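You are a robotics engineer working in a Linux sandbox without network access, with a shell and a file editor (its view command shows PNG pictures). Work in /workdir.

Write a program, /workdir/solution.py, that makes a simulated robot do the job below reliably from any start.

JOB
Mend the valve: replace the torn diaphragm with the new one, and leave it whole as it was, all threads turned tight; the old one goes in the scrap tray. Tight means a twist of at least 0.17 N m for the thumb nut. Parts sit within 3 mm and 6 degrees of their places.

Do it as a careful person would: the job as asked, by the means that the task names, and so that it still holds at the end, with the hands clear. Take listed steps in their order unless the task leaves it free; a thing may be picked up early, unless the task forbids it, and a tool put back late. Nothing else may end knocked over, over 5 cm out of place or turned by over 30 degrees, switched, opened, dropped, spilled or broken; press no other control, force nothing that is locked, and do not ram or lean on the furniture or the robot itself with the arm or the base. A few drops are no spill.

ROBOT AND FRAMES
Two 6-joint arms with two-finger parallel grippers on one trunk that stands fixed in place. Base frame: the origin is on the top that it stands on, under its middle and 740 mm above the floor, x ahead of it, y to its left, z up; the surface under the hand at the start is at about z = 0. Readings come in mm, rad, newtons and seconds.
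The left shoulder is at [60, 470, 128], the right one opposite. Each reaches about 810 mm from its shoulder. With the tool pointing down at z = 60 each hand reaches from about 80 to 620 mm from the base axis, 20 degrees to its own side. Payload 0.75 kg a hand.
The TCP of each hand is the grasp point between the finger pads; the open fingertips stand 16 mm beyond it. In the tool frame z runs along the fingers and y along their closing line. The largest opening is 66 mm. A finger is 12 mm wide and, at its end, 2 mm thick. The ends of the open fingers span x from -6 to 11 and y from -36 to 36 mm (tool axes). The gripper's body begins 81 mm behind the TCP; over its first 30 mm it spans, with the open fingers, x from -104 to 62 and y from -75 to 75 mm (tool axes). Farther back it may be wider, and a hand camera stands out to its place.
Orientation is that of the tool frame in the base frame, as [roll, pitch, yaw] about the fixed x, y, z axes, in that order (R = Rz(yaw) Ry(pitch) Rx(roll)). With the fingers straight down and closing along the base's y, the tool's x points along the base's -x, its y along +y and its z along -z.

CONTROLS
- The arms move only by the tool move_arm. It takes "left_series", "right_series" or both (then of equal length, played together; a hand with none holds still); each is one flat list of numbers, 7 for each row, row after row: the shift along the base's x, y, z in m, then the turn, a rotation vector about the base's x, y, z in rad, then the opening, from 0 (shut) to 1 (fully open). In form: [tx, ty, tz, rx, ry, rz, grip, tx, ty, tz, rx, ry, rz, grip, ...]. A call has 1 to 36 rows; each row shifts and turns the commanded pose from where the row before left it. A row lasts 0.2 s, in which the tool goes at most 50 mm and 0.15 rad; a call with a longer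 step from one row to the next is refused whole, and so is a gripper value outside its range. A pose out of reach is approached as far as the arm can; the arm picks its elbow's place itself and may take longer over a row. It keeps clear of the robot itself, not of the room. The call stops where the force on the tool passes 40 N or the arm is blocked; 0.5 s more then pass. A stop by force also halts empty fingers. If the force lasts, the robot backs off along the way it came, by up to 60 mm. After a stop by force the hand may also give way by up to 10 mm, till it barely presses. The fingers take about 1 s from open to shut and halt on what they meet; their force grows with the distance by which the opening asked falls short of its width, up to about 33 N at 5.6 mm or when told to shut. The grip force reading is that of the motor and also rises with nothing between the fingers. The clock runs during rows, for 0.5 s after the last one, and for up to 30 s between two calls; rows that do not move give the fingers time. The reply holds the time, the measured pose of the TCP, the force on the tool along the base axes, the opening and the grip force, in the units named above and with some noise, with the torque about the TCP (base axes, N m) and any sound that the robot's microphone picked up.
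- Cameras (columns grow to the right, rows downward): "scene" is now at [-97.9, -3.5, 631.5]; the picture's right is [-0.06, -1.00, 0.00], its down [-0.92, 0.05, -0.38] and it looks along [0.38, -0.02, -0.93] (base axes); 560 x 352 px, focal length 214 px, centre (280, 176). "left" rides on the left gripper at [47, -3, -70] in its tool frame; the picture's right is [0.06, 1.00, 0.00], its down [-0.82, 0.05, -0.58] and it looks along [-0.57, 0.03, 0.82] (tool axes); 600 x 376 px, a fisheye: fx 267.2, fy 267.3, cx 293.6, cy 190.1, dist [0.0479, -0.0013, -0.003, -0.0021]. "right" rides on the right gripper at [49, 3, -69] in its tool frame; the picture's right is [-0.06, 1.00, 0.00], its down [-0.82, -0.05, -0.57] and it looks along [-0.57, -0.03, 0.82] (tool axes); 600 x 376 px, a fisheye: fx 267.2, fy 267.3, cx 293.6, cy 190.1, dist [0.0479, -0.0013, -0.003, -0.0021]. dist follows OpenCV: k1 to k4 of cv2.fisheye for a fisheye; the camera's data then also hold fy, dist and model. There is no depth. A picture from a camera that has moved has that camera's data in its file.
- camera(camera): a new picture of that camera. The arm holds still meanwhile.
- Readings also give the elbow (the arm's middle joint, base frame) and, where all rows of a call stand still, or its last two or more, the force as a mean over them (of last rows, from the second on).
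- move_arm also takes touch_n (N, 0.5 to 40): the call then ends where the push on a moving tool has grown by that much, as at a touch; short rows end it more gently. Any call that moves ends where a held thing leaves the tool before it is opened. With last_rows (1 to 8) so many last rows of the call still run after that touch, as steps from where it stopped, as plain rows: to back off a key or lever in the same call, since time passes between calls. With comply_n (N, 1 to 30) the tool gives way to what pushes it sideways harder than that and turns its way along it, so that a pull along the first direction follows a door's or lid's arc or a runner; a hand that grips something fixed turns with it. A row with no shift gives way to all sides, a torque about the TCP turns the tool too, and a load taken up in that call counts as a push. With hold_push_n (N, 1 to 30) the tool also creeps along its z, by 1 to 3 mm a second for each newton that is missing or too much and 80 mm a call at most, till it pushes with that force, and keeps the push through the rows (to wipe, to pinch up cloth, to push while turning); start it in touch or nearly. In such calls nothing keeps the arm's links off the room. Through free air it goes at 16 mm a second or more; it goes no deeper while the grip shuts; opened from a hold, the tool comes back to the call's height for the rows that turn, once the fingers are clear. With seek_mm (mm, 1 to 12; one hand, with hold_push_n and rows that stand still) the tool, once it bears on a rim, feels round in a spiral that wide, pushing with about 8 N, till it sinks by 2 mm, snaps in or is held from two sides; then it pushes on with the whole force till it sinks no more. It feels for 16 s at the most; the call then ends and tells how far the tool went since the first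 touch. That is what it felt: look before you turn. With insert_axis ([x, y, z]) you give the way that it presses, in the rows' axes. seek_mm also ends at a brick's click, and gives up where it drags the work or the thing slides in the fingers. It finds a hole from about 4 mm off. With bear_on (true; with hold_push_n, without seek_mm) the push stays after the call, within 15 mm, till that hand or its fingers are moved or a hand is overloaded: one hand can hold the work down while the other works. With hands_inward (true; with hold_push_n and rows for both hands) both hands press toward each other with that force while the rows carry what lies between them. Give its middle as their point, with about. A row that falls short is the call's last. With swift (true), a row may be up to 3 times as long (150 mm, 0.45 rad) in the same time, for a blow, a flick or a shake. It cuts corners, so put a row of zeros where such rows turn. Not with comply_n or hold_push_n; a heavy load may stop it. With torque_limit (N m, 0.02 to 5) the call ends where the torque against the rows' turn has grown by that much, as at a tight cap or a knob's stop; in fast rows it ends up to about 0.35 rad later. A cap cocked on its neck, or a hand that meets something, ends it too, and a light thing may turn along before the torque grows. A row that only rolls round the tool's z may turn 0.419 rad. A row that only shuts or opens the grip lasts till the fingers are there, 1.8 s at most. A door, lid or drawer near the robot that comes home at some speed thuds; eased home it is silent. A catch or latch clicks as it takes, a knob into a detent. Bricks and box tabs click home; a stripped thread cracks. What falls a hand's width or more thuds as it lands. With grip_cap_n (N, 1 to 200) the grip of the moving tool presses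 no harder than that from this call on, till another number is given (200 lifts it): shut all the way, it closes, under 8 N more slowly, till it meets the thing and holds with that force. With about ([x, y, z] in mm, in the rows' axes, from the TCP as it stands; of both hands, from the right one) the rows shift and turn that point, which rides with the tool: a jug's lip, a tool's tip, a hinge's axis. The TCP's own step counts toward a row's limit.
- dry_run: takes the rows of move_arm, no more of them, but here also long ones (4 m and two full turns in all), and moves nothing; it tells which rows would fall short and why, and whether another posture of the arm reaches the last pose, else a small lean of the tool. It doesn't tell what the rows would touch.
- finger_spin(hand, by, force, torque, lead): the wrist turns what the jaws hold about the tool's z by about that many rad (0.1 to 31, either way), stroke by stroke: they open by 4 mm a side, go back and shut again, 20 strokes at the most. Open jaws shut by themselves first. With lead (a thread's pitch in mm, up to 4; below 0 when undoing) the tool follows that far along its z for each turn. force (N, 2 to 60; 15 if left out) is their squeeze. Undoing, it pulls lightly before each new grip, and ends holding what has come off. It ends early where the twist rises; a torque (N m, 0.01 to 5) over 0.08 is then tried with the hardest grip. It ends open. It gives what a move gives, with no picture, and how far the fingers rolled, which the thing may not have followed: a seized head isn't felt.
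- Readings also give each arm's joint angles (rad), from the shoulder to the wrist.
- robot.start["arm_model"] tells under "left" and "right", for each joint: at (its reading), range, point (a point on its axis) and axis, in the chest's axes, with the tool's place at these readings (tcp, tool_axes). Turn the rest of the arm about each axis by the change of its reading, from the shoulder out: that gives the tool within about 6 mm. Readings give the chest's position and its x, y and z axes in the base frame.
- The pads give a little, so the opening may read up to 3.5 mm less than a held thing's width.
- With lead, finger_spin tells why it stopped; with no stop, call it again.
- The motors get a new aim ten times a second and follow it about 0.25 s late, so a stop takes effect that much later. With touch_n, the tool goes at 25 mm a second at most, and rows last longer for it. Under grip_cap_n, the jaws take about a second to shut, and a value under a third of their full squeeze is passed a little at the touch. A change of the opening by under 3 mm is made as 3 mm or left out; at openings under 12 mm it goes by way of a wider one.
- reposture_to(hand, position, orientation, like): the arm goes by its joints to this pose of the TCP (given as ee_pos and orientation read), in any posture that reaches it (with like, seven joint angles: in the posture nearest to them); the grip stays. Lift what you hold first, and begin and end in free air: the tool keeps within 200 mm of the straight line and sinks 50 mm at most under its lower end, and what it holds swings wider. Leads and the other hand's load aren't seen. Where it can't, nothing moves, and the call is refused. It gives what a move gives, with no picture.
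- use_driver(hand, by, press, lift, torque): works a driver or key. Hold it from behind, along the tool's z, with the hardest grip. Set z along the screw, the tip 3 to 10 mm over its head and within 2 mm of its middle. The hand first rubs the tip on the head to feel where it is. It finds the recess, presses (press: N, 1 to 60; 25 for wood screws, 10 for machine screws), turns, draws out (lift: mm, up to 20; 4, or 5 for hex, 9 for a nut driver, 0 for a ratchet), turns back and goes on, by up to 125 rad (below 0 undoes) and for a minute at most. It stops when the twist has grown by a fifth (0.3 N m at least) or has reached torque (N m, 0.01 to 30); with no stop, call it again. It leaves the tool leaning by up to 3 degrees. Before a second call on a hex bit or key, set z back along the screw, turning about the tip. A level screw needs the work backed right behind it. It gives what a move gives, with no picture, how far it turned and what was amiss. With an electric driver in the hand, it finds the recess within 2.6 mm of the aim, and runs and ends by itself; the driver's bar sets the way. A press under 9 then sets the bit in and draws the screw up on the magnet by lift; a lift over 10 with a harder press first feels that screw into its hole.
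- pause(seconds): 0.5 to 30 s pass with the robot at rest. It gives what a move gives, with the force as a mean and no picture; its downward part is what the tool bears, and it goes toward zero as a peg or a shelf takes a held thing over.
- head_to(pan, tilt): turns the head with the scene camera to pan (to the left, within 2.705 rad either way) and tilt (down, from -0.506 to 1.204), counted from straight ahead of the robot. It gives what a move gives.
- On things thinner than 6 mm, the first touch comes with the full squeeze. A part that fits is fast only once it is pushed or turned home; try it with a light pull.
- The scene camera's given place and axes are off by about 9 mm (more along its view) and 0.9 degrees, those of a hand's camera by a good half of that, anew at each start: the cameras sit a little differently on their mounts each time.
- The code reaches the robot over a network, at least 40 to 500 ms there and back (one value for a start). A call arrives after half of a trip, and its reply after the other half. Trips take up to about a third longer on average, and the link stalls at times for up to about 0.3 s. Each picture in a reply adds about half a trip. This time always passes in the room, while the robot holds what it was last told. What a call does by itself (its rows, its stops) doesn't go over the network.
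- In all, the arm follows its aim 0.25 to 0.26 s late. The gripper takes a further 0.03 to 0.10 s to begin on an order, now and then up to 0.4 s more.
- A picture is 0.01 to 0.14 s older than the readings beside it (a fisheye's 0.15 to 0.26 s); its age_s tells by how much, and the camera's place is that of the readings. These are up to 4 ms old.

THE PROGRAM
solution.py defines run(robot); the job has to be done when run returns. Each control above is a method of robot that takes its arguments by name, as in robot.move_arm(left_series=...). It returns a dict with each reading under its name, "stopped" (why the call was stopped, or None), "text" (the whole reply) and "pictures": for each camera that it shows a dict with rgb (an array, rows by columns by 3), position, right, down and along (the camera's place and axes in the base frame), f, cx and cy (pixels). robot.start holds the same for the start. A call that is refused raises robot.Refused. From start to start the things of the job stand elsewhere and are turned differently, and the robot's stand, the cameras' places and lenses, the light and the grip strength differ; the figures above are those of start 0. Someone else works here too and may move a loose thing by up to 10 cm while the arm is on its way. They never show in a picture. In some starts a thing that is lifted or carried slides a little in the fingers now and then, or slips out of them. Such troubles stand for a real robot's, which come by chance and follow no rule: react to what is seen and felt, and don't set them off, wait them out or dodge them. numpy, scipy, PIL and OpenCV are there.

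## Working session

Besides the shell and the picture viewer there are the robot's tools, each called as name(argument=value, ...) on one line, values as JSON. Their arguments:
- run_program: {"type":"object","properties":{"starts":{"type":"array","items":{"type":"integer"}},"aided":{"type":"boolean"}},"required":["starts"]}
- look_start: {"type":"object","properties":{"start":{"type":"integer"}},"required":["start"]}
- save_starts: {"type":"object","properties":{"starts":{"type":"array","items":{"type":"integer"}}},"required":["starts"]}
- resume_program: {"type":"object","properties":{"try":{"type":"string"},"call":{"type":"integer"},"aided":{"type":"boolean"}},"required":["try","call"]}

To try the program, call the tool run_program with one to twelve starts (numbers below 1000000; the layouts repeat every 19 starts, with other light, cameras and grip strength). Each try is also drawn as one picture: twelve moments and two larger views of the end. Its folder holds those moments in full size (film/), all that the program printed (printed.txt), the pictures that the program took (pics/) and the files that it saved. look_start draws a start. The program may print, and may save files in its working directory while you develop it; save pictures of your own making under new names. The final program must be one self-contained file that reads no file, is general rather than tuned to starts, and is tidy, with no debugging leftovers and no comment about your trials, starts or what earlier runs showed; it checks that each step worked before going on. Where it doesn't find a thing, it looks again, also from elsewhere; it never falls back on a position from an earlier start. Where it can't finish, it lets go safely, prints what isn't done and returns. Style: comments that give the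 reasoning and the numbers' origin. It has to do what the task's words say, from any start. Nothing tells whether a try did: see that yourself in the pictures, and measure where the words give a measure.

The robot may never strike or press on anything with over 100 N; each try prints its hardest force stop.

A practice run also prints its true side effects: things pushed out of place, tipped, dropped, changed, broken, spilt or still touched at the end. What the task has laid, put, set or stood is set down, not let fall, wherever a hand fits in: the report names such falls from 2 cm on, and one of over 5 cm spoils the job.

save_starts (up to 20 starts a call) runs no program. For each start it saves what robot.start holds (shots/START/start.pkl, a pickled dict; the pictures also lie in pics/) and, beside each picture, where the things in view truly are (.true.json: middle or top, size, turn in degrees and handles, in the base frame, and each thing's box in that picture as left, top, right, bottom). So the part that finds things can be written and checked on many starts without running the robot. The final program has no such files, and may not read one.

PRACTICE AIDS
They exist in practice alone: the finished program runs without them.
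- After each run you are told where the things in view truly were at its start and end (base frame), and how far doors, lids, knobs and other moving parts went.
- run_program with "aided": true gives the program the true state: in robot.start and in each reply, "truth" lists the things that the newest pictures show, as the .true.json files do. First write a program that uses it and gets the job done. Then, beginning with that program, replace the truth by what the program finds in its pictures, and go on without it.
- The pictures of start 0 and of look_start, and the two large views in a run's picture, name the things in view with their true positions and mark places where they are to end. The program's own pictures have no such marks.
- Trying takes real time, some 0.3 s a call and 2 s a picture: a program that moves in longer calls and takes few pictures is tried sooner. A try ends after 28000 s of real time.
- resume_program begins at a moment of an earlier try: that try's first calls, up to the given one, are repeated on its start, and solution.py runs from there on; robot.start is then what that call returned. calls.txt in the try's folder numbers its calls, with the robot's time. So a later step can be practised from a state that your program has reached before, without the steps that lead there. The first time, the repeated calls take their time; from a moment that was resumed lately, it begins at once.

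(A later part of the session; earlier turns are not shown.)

```bash
cd /workdir/dev; ls; ls ../runs | tail -20; wc -l src/*.py; cat tr.sh; cat build.sh; cat final.py
```

```text
base0.py
build.sh
cases.pkl
dbg.py
dr.py
e1.py
e2.py
e3.py
e4.py
e5.py
ed.py
final.py
fit1.py
fit2.py
fit3.py
fit4.py
kin.py
lib.py
mont.py
mv.py
off.py
plot1.py
raw.py
res.py
res14_8.py
resume.py
seats.pkl
slips.py
src
src_v1
src_v2
src_v3
src_v4
src_v5
src_v6
src_v7
st.py
t1.py
t10.py
t11.py
t12.py
t13.py
t14.py
t15.py
t16.py
t17.py
t18.py
t19.py
t2.py
t20.py
t21.py
t22.py
t23.py
t24.py
t25.py
t26.py
t27.sh
t28.py
t29.py
t3.py
t30.py
t31.py
t32.py
t33.py
t34.py
t35.py
t36.py
t37.py
t38.py
t4.py
t5.py
t6.py
t7.py
t8.py
t9.py
tr.sh
vis0.py
when.py
x0.py
x1.py
x2.py
x3.py
x4.py
x5.py
x6.py
x7.py
x8.py
x9.py
044_start600
044_start601
044_start602
044_start603
044_start613
044_start617
045_start603
045_start604
045_start605
045_start606
045_start607
045_start617
046_start603
046_start607
046_start608
046_start609
046_start610
046_start611
046_start612
046_start614
    10 src/00_head.py
   143 src/10_geom.py
   254 src/20_vision.py
   246 src/30_shapes.py
   273 src/40_arm.py
   512 src/50_bench.py
   203 src/60_handling.py
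   355 src/70_job.py
  1996 total
#!/bin/bash
# tr.sh run pattern [from-call to-call]
f=$(ls -d /workdir/runs/$1* | head -1)/trace.txt; [ -d /workdir/runs/$1 ] && f=/workdir/runs/$1/trace.txt
awk -v a=${3:-0} -v b=${4:-999999} '/^\[[0-9]+ /{n=substr($1,2)+0} n>=a&&n<=b' $f | grep -E -- "$2" | sed 's/  */ /g; s/np.float64//g; s/array//g; s/\[ /[/g; s/ \]/]/g' | cut -c1-${W:-190}
#!/bin/bash
# build.sh extra-files... : development build of solution.py
cd /workdir/dev; cat src/*.py dbg.py "$@" > ../solution.py; python3 -m py_compile ../solution.py; rm -rf ../__pycache__
# final.py: writes the tidy solution.py (no TRACE / KEEP lines)
import glob,re,ast
s=''.join(open(f).read() for f in sorted(glob.glob('/workdir/dev/src/*.py')))
s=''.join(l for l in s.splitlines(True) if not re.match(r'\s*(TRACE|KEEP)\(',l)).rstrip()+'\n'
assert not re.search(r'TRACE|KEEP|TRUE\(|dg\(',s); ast.parse(s)
open('/workdir/solution.py','w').write(s)
L=s.splitlines(); print(len(L),'lines; long:',[i+1 for i,l in enumerate(L) if len(l)>120])
```

```bash
cd /workdir/dev; cat src/60_handling.py
```

```text
# ---------------------------------------------------------------- handling

IN_PLACE = 3.0  # mm, as the job asks


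class Handler(Bench):
    """Taking parts, putting them by, and putting them into their seats."""

    @property
    def arm(self):
        """The arm that works on the valve."""
        return self.nearest_arm(self.body.place[:3, 3])

    def carrier(self, thing, places, arms, choices):
        """The arm and the hold, from the first choice of holds that has room, for a thing at all these places."""
        plans = [(np.inf, None, None)]
        for holds in choices:
            for arm, hold in itertools.product(arms, filter(thing.fits_hand, holds)):
                # 12 mm of reach to spare, as no grip is quite as planned.
                costs = [self.best_tool(arm, thing, place, hold, spare=12)[1] for place in places]
                plans.append((np.mean(costs) + 300 * (arm is not self.arm), arm, hold))
            cost, arm, hold = min(plans, key=lambda plan: plan[0])
            if cost < ROOMY:
                break
        TRACE("carrier", arm and arm.side, arm and tilt_of(hold) / DEG, cost)
        return (arm, hold) if cost < np.inf else None

    def reach_for(self, arm, thing, hold):
        """Bring the open fingers over a thing and look again; give the pose that grips it."""
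        arm.opening = thing.opening_for(hold)
        for _ in range(3):
            expected = thing.place
            tool, _ = self.best_tool(arm, thing, expected, hold)
            if tool is None:
                break
            self.misses.append(tool)  # until it has proved good
            pinch = apply(tool, PINCH)
            self.travel(arm, backed(tool, corners_of(thing.shape, expected)[:, 2].max() + 18 - pinch[2]))
            view = self.look(arm)
            if not (thing.seated or self.measure(view, thing)):
                break
            middle = (0, 0, apply(inv(expected), pinch)[2])
            if norm(apply(thing.place - expected, middle)) < 8:
                return pose(apply(thing.place - expected, middle)) @ tool
            self.misses.pop()
        thing.lose()
        raise Trouble(f"the {thing.shape.name} is not where it was")

    def close_on(self, arm, thing, tool):
        """Go down around a thing and shut the fingers on it."""
        arm.settle(backed(tool, (arm.tool - tool)[2, 3]), 3 * FINE)
        arm.go(raised(tool, 1), 8)
        arm.settle(tool, 1.5 * FINE)
        hold = inv(arm.tool) @ (thing.place if thing.shape.period else same_way(thing.place, arm.tool, 0))
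        hold = pose((0, -apply(inv(arm.tool) @ tool, PINCH)[1], 0)) @ hold  # the fingers centre it
        width = arm.grip(0)
        TRACE("closed", thing.shape.name, arm.width, arm.read("wrist_force"), dg(between(arm.tool, tool)))
        least, most = thing.widths_in(hold)
        if not 0.65 * least < width < most + 3:  # rubber gives by a quarter
            raise Trouble(f"the fingers did not get hold of the {thing.shape.name}")
        arm.load, arm.hold, thing.landmark, self.misses = thing, hold, False, []

    def let_go(self, arm):
        """Open the fingers and rise clear of what they held."""
        top, away = arm.tool[2, 3], backed
        if arm.load:
            # A hand that still pushes would drop as the fingers open. Each mm takes off 2 to 3 N.
            arm.play([UP * np.clip(arm.read("wrist_force")[2], 0, 21) / 3])
            top, away, arm.load = corners_of(arm.load.shape, arm.load.place)[:, 2].max(), raised, None
        arm.grip(arm.opening or min(arm.width + PLAY, WIDEST))
        arm.go(arm.within_reach(away(arm.tool, top + 25 - apply(arm.tool, PINCH)[2])), 10)

    def take(self, thing, arm, hold):
        self.close_on(arm, thing, self.reach_for(arm, thing, hold))
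        arm.go((raised if thing.seated else backed)(arm.tool, 35), 5)  # a stray part may lie under something
        self.look(arm)

    def park(self, arm):
        """Set the load down on the bench, as nearly upright as the hand's lean allows."""
        thing = arm.load
        lean = np.pi - tilt_of(arm.hold)
        near = 0.5 * thing.place[:3, 3] + 0.35 * self.body.place[:3, 3] + 0.15 * self.arm.shoulder
        # The bonnet keeps its heading, so that the wrist can bring it back the same way round.
        yaw, turns = yaw_of(thing.place), (0.0,) if thing.shape.period and lean < 10 * DEG else ROUND
        footprint = np.vstack([corners_of(thing.shape, upright(0, 0, 0, yaw + turn)) for turn in turns])
        for spot in self.free_spots(thing, footprint, near):
            tool, cost = self.best_tool(arm, thing, upright(*spot, yaw), self.footing(arm), turns, 80)
            if cost < ROOMY and self.arm.reaches(pointing_down(spot + (0, 0, 100), self.arm.bearing(spot))):
                break
        else:
            raise Trouble(f"there is no room for the {thing.shape.name} on the bench")
        spot = tool @ self.footing(arm)
        self.travel(arm, raised(tool, 20))
        self.look(arm)
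        self.set_down(arm, spot)
        thing.found_at(upright(*thing.place[:2, 3], 0, yaw_of(thing.place)))
        if lean > MOST_LEAN + 20 * DEG or not self.measure(self.look(arm), thing):
            thing.lose()

    @staticmethod
    def footing(arm):
        """The level frame under the load's lowest point as it will be set down, in the tool frame."""
        lean = np.arctan2(-arm.hold[0, 2], abs(arm.hold[1, 2]) - arm.hold[2, 2])  # the more askew, the less use
        tool = pointing_down((0, 0, 0), 0, np.clip(lean, -MOST_LEAN, MOST_LEAN))
        place = tool @ arm.hold
        return inv(tool) @ upright(*place[:2, 3], corners_of(arm.load.shape, place)[:, 2].min(), yaw_of(place))

    def set_down(self, arm, spot):
        arm.settle(raised(spot, 8) @ inv(self.footing(arm)), 3 * FINE)
        height = (arm.tool @ self.footing(arm) - spot)[2, 3]
        # The load may have slid up between the fingers, so go on till it bears or they would.
        arm.lower(height - 4, max(apply(arm.tool, PINCH)[2] - spot[2, 3], height + 7))
        self.let_go(arm)

    def rearrange(self, thing):
        """Move a part that lies badly, with whichever hand can. Each time rights it by twice the hand's lean."""
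        least = max(tilt_of(thing.place) - MOST_LEAN, 0)
        choices = leaning(thing, least + np.arange(0, 85, 7) * DEG)
        if thing.shape in (Nut, Spring):  # what has rolled against something leaves no room for a finger there
            choices += askew(thing, np.array([0, 20, 40, -30]) * DEG)
        plan = self.carrier(thing, [thing.place], self.arms, choices)
        if not plan:
            raise Trouble(f"neither hand can get at the {thing.shape.name}")
        self.take(thing, *plan)
        self.park(plan[0])

    def holds(self, thing):
        return self.working is not None and self.working.load is thing

    def make_ready(self, thing, destination=None):
        """Get a part to stand where it can be taken, wherever and however it lies; give the arm and the hold.

        Given a destination, either arm may do, leaning as far as it must to reach both ends.
        """
        for _ in range(6):
            if thing.lost:
                self.find(thing)
            if destination is None:
                plan = self.carrier(thing, [thing.place], [self.arm], leaning(thing, [0.0]))
            else:
                choices = leaning(thing, np.arange(0, MOST_LEAN, 8 * DEG))
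                plan = self.carrier(thing, [thing.place, destination], self.arms, choices)
            if plan:
                return plan
            self.rearrange(thing)
        raise Trouble(f"the {thing.shape.name} does not come to stand upright")

    def fetch(self, thing, destination=None):
        """Get a part into a hand; give that arm."""
        if not self.holds(thing):
            self.take(thing, *self.make_ready(thing, destination))
        return self.working

    def carrying(self, arm, place, turns=ROUND):
        """The tool pose that has the load at a place."""
        tool, _ = self.best_tool(arm, arm.load, place, arm.hold, turns, 35)
        if tool is None:
            name = arm.load.shape.name
            self.park(arm)
            raise Trouble(f"the hand could not bring the {name} to its place as it held it")
        return tool

    def mate(self, arm, seat, depth, turns=ROUND, aside=(0, 0)):
        """Lower the load onto its seat, which it enters depth mm higher up and so far aside, and let go."""
        thing = arm.load
        tool = self.carrying(arm, seat, turns)
        seat = tool @ arm.hold
        mouth = pose((*aside, depth)) @ seat

        def height():
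            return thing.place[2, 3] - seat[2, 3]

        def check_aim():
            if norm((thing.place - seat)[:2, 3]) > 5.5:
                raise Trouble(f"the {thing.shape.name} is beside its place")

        # From a little farther on, the camera sees the load and its seat apart.
        self.travel(arm, arm.within_reach(raised(tool @ pose((-15, 0, 0)), depth + 20)))
        self.look(arm)
        arm.go(raised(mouth, 8) @ inv(arm.hold), 10)
        arm.settle(raised(mouth, 3) @ inv(arm.hold), tries=6)
        arm.settle(raised(mouth, 3) @ inv(arm.hold), 2.5 * FINE)
        arm.lower(height() - depth - 2, height() - depth + 4)
        TRACE("MOUTH", thing.shape.name, dg(between(seat, thing.place)), TRUE(thing))
        if height() > depth - 3:  # the fits have only about 1 mm of play, so it may bear on the rim
            arm.play([STILL] * 2, hold_push_n=5, seek_mm=4, insert_axis=[0, 0, -1])
        elif depth > 10:
            arm.go(raised(seat, 5) @ inv(arm.hold), 3)
        check_aim()
        arm.lower(height() - 2, height() + 2)
        TRACE("SEAT", dg(between(seat, thing.place)), arm.read("wrist_force"), TRUE(thing))
        if height() > 2.5:
            self.look(arm)  # it may have slid up between the fingers instead
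        check_aim()
        if height() > 2.5:
            raise Trouble(f"the {thing.shape.name} did not go into its place")
        self.let_go(arm)
        thing.place = seat
        if not self.measure(self.look(arm), thing) or norm((thing.place - seat)[:2, 3]) > IN_PLACE:
            thing.lose()
            raise Trouble(f"the {thing.shape.name} did not stay in its place")
```

```bash
cd /workdir/dev; cat src/70_job.py
```

```text
# --------------------------------------------------------------------- job

RECESS = 6.0  # its depth, which is the diaphragm's thickness
THREAD = 6.0  # a nut rises by this much, 1 mm a turn, and then rests loose on the stud's plain end
NEARLY_OFF = NUT_SEAT + THREAD - 1.2  # pictures give a nut's height to 1 mm
STROKE = 44 * DEG  # to either side; farther round, a finger would meet the solenoid
TIGHT = 0.17  # N m, as the job asks
TWIST_MARGIN = 0.05  # a reading of the twist is good to 0.02 N m
NUDGE = 3 * DEG  # once a nut bears, each degree takes about 0.015 N m more


class Job(Handler):
    def __init__(self, robot):
        super().__init__(robot)
        self.idle_twists = []  # as read while a nut runs free: the wrist's own friction

    def survey(self):
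        """Get the arms out of the picture and find the valve, the leaflet, the tray and the new diaphragm."""
        for arm in self.arms:
            arm.go(arm.within_reach(at_height(arm.tool, 340)))  # well over the leaflet, which is 265 mm high
            self.rest(arm)
        for view in self.overviews():
            place = best_of(sightings(view, Valve(), NUT_SEAT, (20, 20, 15, 0.01, 0.01, 0.1)), 0.55)
            if place is not None:
                break
        else:
            raise Trouble("the valve is nowhere to be seen")
        self.head_error = place[2, 3]
        place = upright(*place[:2, 3], 0, yaw_of(place))
        TRACE("valve", place[:3, 3], yaw_of(place) / DEG, self.head_error)
        self.body = self.add(Body, place, True)
        self.bonnet = self.add(Bonnet, raised(place, BODY_TOP), True)
        self.nuts = [self.add(Nut, place @ upright(x, y, NUT_SEAT), True) for x, y in STUDS]
        self.spring = self.add(Spring, raised(place, BODY_TOP))
        self.torn = self.add(TornDiaphragm, raised(place, BODY_TOP - RECESS))
        self.new, self.tray = self.add(NewDiaphragm, self.torn.seat), self.add(Tray, place)
        for thing in (self.new, self.tray):
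            thing.lose()
        for view in self.overviews():
            unseen = [thing for thing in (self.new, self.tray) if thing.lost and not self.spot(view, thing)]
            if self.leaflet_share > 0.75 and not unseen:
                break
        for arm in sorted(self.arms, key=lambda arm: arm is self.arm):
            self.calibrate(arm)
        # The robot keeps clear of its own parts by its readings, so these count as lying where the readings put them.
        shifts = [(tool - arm.chain(joints)[0])[:2, 3] for arm in self.arms for joints, tool in arm.fixes]
        self.stand.place = upright(*np.mean(shifts, 0))

    def calibrate(self, arm):
        """Find how the hand camera sits, from the fingers, and then the arm's errors, from the valve."""
        best = 0.0
        for yaw in np.array([-70, 70, 0]) * DEG * np.sign(arm.shoulder[1]):
            self.travel(arm, pointing_down((arm.shoulder[0] + 220, arm.shoulder[1], 200), yaw, -0.3))
            shots = [(width, arm.look()) for width in map(arm.grip, (20, 50))]
            mount, share = mount_from_fingers(shots, arm.given_mount)
            TRACE("mount", arm.side, dg(between(arm.given_mount, mount)), share)
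            if share > best:
                arm.mount, best = mount, share
            if best > 0.9:
                break
        here = self.body.place
        arm.opening = WIDEST
        for view in self.views_over(arm, here[:3, 3]):
            if not arm.fixes:
                view.hiding = view.fingers
                place = best_of(sightings(view, Valve(), NUT_SEAT, (10, 10, 10, 0.06, 0.06, 0.06)), 0.55)
                if place is not None:
                    arm.learn(here @ inv(same_way(place, here, Bonnet.period)) @ arm.tool)
        TRACE("calibrated", arm.joint_error / DEG, arm.stand_error[:3], dg(arm.local_error))
        if not arm.fixes:
            raise Trouble(f"the {arm.side} hand's camera does not show the valve")

    # Turning the nuts

    def heading(self, nut):
        """The hand's heading in mid stroke, and how far it can turn to either side of that."""
        inward = self.body.place[:3, 3] - nut.seat[:3, 3]
        middle = np.arctan2(inward[1], inward[0])
        roll = self.arm.roll_sense * wrap(self.arm.posture(pointing_down(nut.seat[:3, 3], middle))[5])
        least, most = max(-STROKE, -MOST_ROLL - roll), min(STROKE, MOST_ROLL - roll)
        return middle + (most + least) / 2, (most - least) / 2

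    def on_nut(self, nut, turn=0.0):
        """The tool pose on a nut; its axis is set so that the nut is amid the pads in mid stroke."""
        middle = upright(*nut.place[:3, 3], self.heading(nut)[0]) @ inv(in_fingers(Nut.grip_height))
        return middle @ pose(turn=(0, 0, -turn))

    def straddle(self, nut):
        """Bring the open fingers down around a nut, in mid stroke, where they have the most room."""
        arm = self.arm
        arm.opening, nut.landmark = Nut.width + 16, False
        self.travel(arm, raised(self.on_nut(nut), 25))
        self.gauge(nut)
        arm.settle(raised(self.on_nut(nut), 16), 3 * FINE)
        arm.go(raised(self.on_nut(nut), 1), 8)
        arm.opening = Nut.width + 8

    def gauge(self, nut):
        """Look where a nut on its stud is; give its height over its seat, which is good to 1 mm."""
        view = self.veil(self.look(self.arm), [nut, self.body])
        place, share = best_first(fit([view], Nut, raised(nut.place, by), (1.5, 1.5, 1.5, 0.003, 0.003, 0.003))
                                  for by in (0, -3, 3))[0]
        TRACE("gauge", (nut.place - nut.seat)[:3, 3], (place - nut.seat)[:3, 3], share, TRUE(nut))
        if share < 0.35:
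            nut.lose()
            raise Trouble("a nut is not on its stud")
        nut.place = pose(place[:3, 3])
        return place[2, 3] - NUT_SEAT

    def clasp(self, nut, turn):
        """Get the open fingers to the beginning of a stroke; they shut with the next move."""
        arm, tool, tolerance = self.arm, self.on_nut(nut, turn), FINE * (1.8, 1.8, 1, 2, 2, 2)
        if (abs(between(arm.tool, tool)) > 2 * tolerance).any():
            arm.settle(tool, tolerance)
        if norm(between(arm.tool, tool)[:3]) > 4:
            raise Trouble("the fingers do not get around a nut")
        arm.opening = 0

    def twist(self, nut):
        """The torque about the gripped nut's axis against a clockwise turn, with the wrist's friction in it."""
        arm = self.arm
        if abs(arm.width - Nut.width) > 4 or norm(between(arm.tool, self.on_nut(nut))[:3]) > 8:
            raise Trouble("the fingers came off a nut")
        return (arm.read("wrist_torque") + np.cross((arm.tool - nut.place)[:3, 3] / 1000, arm.read("wrist_force")))[2]

    def stroke(self, nut, way, step=0.41, **options):
        """Grip the nut and turn it anticlockwise (way 1) or clockwise (-1); give how far, and whether it jammed."""
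        arm, reach = self.arm, way * self.heading(nut)[1]
        self.clasp(nut, -reach)
        start = yaw_of(arm.tool)
        stopped = arm.roll(2 * reach, step, **options)
        turned, twist = wrap(yaw_of(arm.tool) - start), self.twist(nut)
        TRACE(" stroke", nut.place[2, 3], turned / DEG, (inv(arm.tool) @ nut.place)[:3, 3], arm.width, arm.read("wrist_force"), twist, TRUE(nut)[:38])
        if way < 0 and not stopped:
            self.idle_twists.append(twist)
        nut.place = at_height(nut.place, np.clip(nut.place[2, 3] + turned / (2 * np.pi), NUT_SEAT, NUT_SEAT + THREAD))
        return turned if stopped or arm.fell_short else 2 * reach, stopped

    def back_stroke(self, turned):
        self.arm.opening = Nut.width + 8
        self.arm.roll(-turned)

    def strokes(self, nut):
        """Count off the strokes for the whole thread and four turns more, with a look before every eighth."""
        for done in range(int(np.pi * (THREAD + 4) / self.heading(nut)[1])):
            if done % 8 == 0:
                self.arm.play([STILL])
                self.gauge(nut)
            yield done

    def comes_off(self, nut):
        """Pull lightly at the gripped nut, and lift it off its stud if it is free."""
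        arm, rows = self.arm, 0
        hold = inv(arm.tool) @ same_way(nut.place, arm.tool, 0)
        for more in (4, 2, 2):  # a thread holds the hand back by 2 N for each mm
            arm.play([2 * UP] * more + [STILL])
            rows += more
            TRACE("  pull", arm.read("wrist_force"), (arm.tool @ hold)[2, 3])
            if arm.read("wrist_force")[2] < -12:
                arm.play([-rows * UP] * 2)
                return False
        arm.load, arm.hold = nut, pose((0, -hold[1, 3], 0)) @ hold
        arm.play([3 * UP] * 3 + [STILL])
        self.look(arm)
        return True

    def unscrew(self, nut):
        """Turn a nut off its stud. Gripped anew, a loose one jams, so each of the last strokes ends with a pull."""
        self.straddle(nut)
        for done in self.strokes(nut):
            if done == 0 and nut.place[2, 3] > NEARLY_OFF:
                self.clasp(nut, 0)
                self.arm.grip(0)
                if self.comes_off(nut):
                    return
                self.back_stroke(0)
            turned, _ = self.stroke(nut, 1)
            if nut.place[2, 3] > NEARLY_OFF and self.comes_off(nut):
                return
            self.back_stroke(turned)
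        raise Trouble("a nut does not come off")

    # The steps. Each can be begun again from wherever a mishap has left its part.

    def remove(self, thing):
        if thing.shape is Nut and thing.seated and not self.holds(thing):
            self.unscrew(thing)
        if thing.seated or self.holds(thing):
            self.park(self.fetch(thing))
        else:
            self.rearrange(thing)
        self.make_ready(thing)

    def find_tray(self, arm):
        last = self.tray.place[:3, 3]
        views = itertools.chain([self.overview()], self.views_over(arm, last, 150), self.overviews())
        if not any(self.spot(view, self.tray) for view in views):
            raise Trouble("the scrap tray is nowhere to be seen")
        return raised(self.tray.place, Tray.floor)

    def scrap(self, torn):
        arm = self.fetch(torn, self.find_tray(self.working or self.arm))
        tool = self.carrying(arm, raised(self.tray.place, Tray.floor))
        # From here the near wall shows between the load and the picture's edge; the side walls alone would not do.
        self.travel(arm, arm.within_reach(tool @ pose((25, 0, -85))))
        if not self.measure(self.look(arm), self.tray):
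            raise Trouble("the scrap tray is not where it was")
        spot = upright(*raised(self.tray.place, Tray.floor)[:3, 3], yaw_of(tool @ self.footing(arm)))
        self.travel(arm, raised(spot, 35) @ inv(self.footing(arm)))
        self.set_down(arm, spot)
        torn.found_at(upright(*torn.place[:2, 3], Tray.floor))
        if not self.in_tray(self.look(arm), torn):
            torn.lose()
            raise Trouble("the torn diaphragm is not in the tray")

    def in_tray(self, view, torn):
        return self.measure(view, torn) and abs(inv(self.tray.place) @ torn.place)[:2, 3].max() < 28

    def check_scrap(self, torn):
        """Loose things may have been moved meanwhile, so look once more."""
        arm = self.nearest_arm(self.tray.place[:3, 3])
        views = () if self.holds(torn) else self.views_over(arm, self.tray.place[:3, 3], 120)
        if not any(self.spot(view, self.tray) and self.in_tray(view, torn) for view in views):
            self.scrap(torn)

    def fit_diaphragm(self, new):
        if not self.holds(new) and tilt_of(new.place) == 0:
            self.spot(self.overview(), new)
        self.mate(self.fetch(new, new.seat), new.seat, RECESS)
        new.landmark = True

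    def fit_spring(self, spring):
        stem = (self.new.place - self.new.seat)[:2, 3]  # the diaphragm has 1 mm of play in its recess
        self.mate(self.fetch(spring), spring.seat, NewDiaphragm.height - RECESS, aside=stem)

    def fit_bonnet(self, bonnet):
        self.mate(self.fetch(bonnet), bonnet.seat, STUD_TOP - BODY_TOP, (0.0,))
        bonnet.landmark = True

    def fit_nut(self, nut):
        """Set a nut on its stud and run it down till it bears."""
        arm, seat, jams = self.arm, raised(nut.seat, THREAD), 0
        if arm.load or not nut.seated:
            self.fetch(nut)
            self.mate(arm, seat, STUD_TOP - seat[2, 3], [self.heading(nut)[0] - yaw_of(seat @ inv(arm.hold))])
        self.straddle(nut)
        for _ in self.strokes(nut):
            # A stop takes effect 0.25 s late, so the last turn is a slow one.
            step, limit = (0.08, 0.12) if nut.place[2, 3] < NUT_SEAT + 1.3 else (0.41, 0.25)
            turned, jammed = self.stroke(nut, -1, step, torque_limit=limit)
            self.back_stroke(turned)
            jams += bool(jammed)
            if jammed and (self.gauge(nut) < 1.5 or jams > 3):
                break
        self.leave(nut)

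    def tighten(self, nut):
        """Turn a nut on in small steps till it has twice taken the twist.

        The pads slide on the knurl at about 0.2 N m, but bite at least once in every 45 degrees.
        """
        arm, reach, twists = self.arm, self.heading(nut)[1], [0.0, 0.0]
        steps = int(2 * reach / NUDGE)
        if arm.load or not nut.seated:
            self.fit_nut(nut)
        self.straddle(nut)
        for done in range(12 * steps):
            if done % steps == 0:
                arm.grip(Nut.width + 8)
                self.gauge(nut)
                self.clasp(nut, reach)
            arm.roll(-NUDGE)
            twists = sorted(twists + [self.twist(nut) - np.median(self.idle_twists)])[-2:]
            TRACE("  nudge", self.twist(nut), (inv(arm.tool) @ nut.place)[0, 3], arm.width, arm.read("wrist_force"), TRUE(nut)[:38])
            if twists[0] > TIGHT + TWIST_MARGIN:
                break
        TRACE("WRUNG", np.array(twists), done, np.median(self.idle_twists))
        self.leave(nut)
        if twists[0] < TIGHT:
            raise Trouble("a nut does not get tight")

    def leave(self, nut):
        """Let go of a nut and see that it is down; one that is not has to come off again and be looked at."""
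        self.let_go(self.arm)
        if not -3.5 < self.gauge(nut) < 2:  # upside down, its head would be 5 mm too low
            self.remove(nut)
            nut.lose()
            raise Trouble("a nut did not run down its thread")
        nut.place, nut.landmark = nut.seat, True

    def steps(self):
        def each_nut(words, step):
            return [(f"{words} nut {number}", step, nut) for number, nut in enumerate(self.nuts, 1)]

        return [*each_nut("take off", self.remove),
                ("lift off the bonnet", self.remove, self.bonnet),
                ("take out the spring", self.remove, self.spring),
                ("put the torn diaphragm in the scrap tray", self.scrap, self.torn),
                ("put in the new diaphragm", self.fit_diaphragm, self.new),
                ("put back the spring", self.fit_spring, self.spring),
                ("put back the bonnet", self.fit_bonnet, self.bonnet),
                *each_nut("screw on", self.fit_nut),
                *each_nut("tighten", self.tighten),
                ("see that the torn diaphragm is still in the tray", self.check_scrap, self.torn)]

    def persist(self, step, thing):
        """Do a step; after a mishap, get the hand clear and begin it again."""
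        for tries_left in reversed(range(10)):
            try:
                if thing.lost:
                    self.find(thing)
                return step(thing)
            except Trouble as trouble:
                if not tries_left:
                    raise
                print(f"Trying again: {trouble}.")
                TRACE("TROUBLE", trouble)
                if not isinstance(trouble, NoWay):
                    self.back_off()

    def back_off(self):
        arm = self.working
        with contextlib.suppress(Trouble):
            if arm and arm.load:
                arm.go(arm.within_reach(raised(arm.tool, 25)), 5)
            elif arm:
                self.let_go(arm)

    def withdraw(self):
        """Put down whatever is still held, and take the hand away."""
        arm = self.working
        if arm and arm.load:
            with contextlib.suppress(Trouble):
                self.park(arm)
        if arm:
            with contextlib.suppress(Trouble):
                if arm.load:
                    arm.lower(0, arm.tool[2, 3])
                if arm.opening == 0:
                    self.let_go(arm)
                self.rest(arm)


def run(robot):
    job, undone = Job(robot), ["all of the job"]
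    try:
        job.survey()
        undone = [words for words, _, _ in job.steps()]
        for _, step, thing in job.steps():
            job.persist(step, thing)
            undone.pop(0)
        print("The valve is mended.")
    except Trouble as trouble:
        print(f"Giving up: {trouble}. Not done: {', '.join(undone)}.")
    job.withdraw()
```

```bash
cd /workdir/dev; W=200 ./tr.sh 046_start612 'carrier|measure|TROUBLE|closed|DROP|drop' 780 1000 | head -80
```

```text
[780 1080s] closed spring 19.8 [0.6 -1.4 0.9] [-0.19 0.93 0.86 -0.09 -0.42 -0.26]
[787 1087s] TROUBLE the spring slipped out of the fingers
[819 1131s] carrier left 180.0 1335.898
[827 1151s] closed spring 19.2 [0. 1.2 -0.3] [0.17 1.02 0.41 -0.07 0.2 -0.46]
[846 1170s] measure spring [0.29 0.14 0.04 1.11 -0.03 -0.01] 0.827 [173.42 368.18 0.04] 
[846 1170s] carrier None None inf
[846 1170s] carrier left 173.0 398.845
[849 1172s] measure spring [-0.44 -0.55 -0.08 0.02 0.06 -0.] 0.654 [172.98 367.63 -0.04] 
[852 1176s] closed spring 19.2 [-0.2 0.7 1.1] [-0.79 -0.44 -0.86 0.13 0.03 -0.17]
[870 1193s] measure spring [-0.43 0.23 -0.17 -0.04 -0.58 -0.01] 0.808 [176.19 367.44 -0.17] 
[870 1193s] carrier None None inf
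[870 1193s] carrier left 173.0 410.188
[874 1196s] measure spring [-0.24 0.71 -0.05 0.95 -0.7 -0.01] 0.788 [175.95 368.15 -0.22] 
[876 1199s] closed spring 20.2 [0.5 -0.1 2.7] [-0.23 0.41 -0.86 -0.17 0.34 -0.47]
[894 1217s] measure spring [-0.56 1.35 -0.13 0.34 -0.85 -0.] 0.827 [173.83 367.45 -0.13] 
[894 1217s] carrier None None inf
[894 1217s] carrier left 173.0 407.452
[898 1220s] measure spring [-0.83 0.44 -0.22 -0.75 -0.57 -0.01] 0.692 [173. 367.89 -0.35] 
[901 1224s] closed spring 20.2 [-0.5 0.8 5.3] [1.16 -0.35 1.11 0.09 -0.46 -0.18]
[920 1242s] measure spring [0.73 -0.25 0.01 0.58 0.02 0.01] 0.731 [174.14 370. 0.01] 
[920 1242s] carrier None None inf
[920 1242s] carrier left 173.0 404.114
[926 1249s] measure spring [-0.32 0.32 -0.2 -0.06 -0.67 0.] 0.654 [173.82 370.31 -0.19] 
[928 1252s] closed spring 19.2 [-0.3 0.1 1.] [-0.53 -0.03 -0.21 0.18 0.17 0.05]
[949 1274s] measure spring [0.62 1.03 0.02 0.49 -0.32 0.04] 0.769 [174.64 369.88 0.02] 
[949 1274s] carrier None None inf
[949 1274s] carrier left 173.0 402.937
[953 1277s] measure spring [-0.25 -0.39 -0.16 -0.09 -1.1 -0.] 0.654 [174.39 369.49 -0.14] 
[955 1280s] closed spring 20.2 [-1.4 0.5 4.8] [0.7 -0.08 0.1 -0.18 -0.23 -0.29]
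[974 1298s] measure spring [0.01 0.87 -0.2 0.03 -0.82 -0.01] 0.827 [172.59 371.5 -0.2] 
[974 1298s] carrier None None inf
[974 1298s] carrier left 173.0 429.002
[978 1300s] measure spring [-0.74 -0.03 -0.31 -0.15 -2.66 0.16] 0.731 [171.85 371.48 -0.51] 
[980 1303s] closed spring 19.2 [0.7 -0.9 7.9] [-1.07 -0.9 -0.97 -0.32 0.23 0.29]
[998 1321s] measure spring [-0.5 0.85 -0.14 0.34 0.02 -0.] 0.788 [174.21 369.06 -0.14] 
[998 1321s] TROUBLE the spring does not come to stand upright
[1000 1323s] carrier left 173.0 409.113
```

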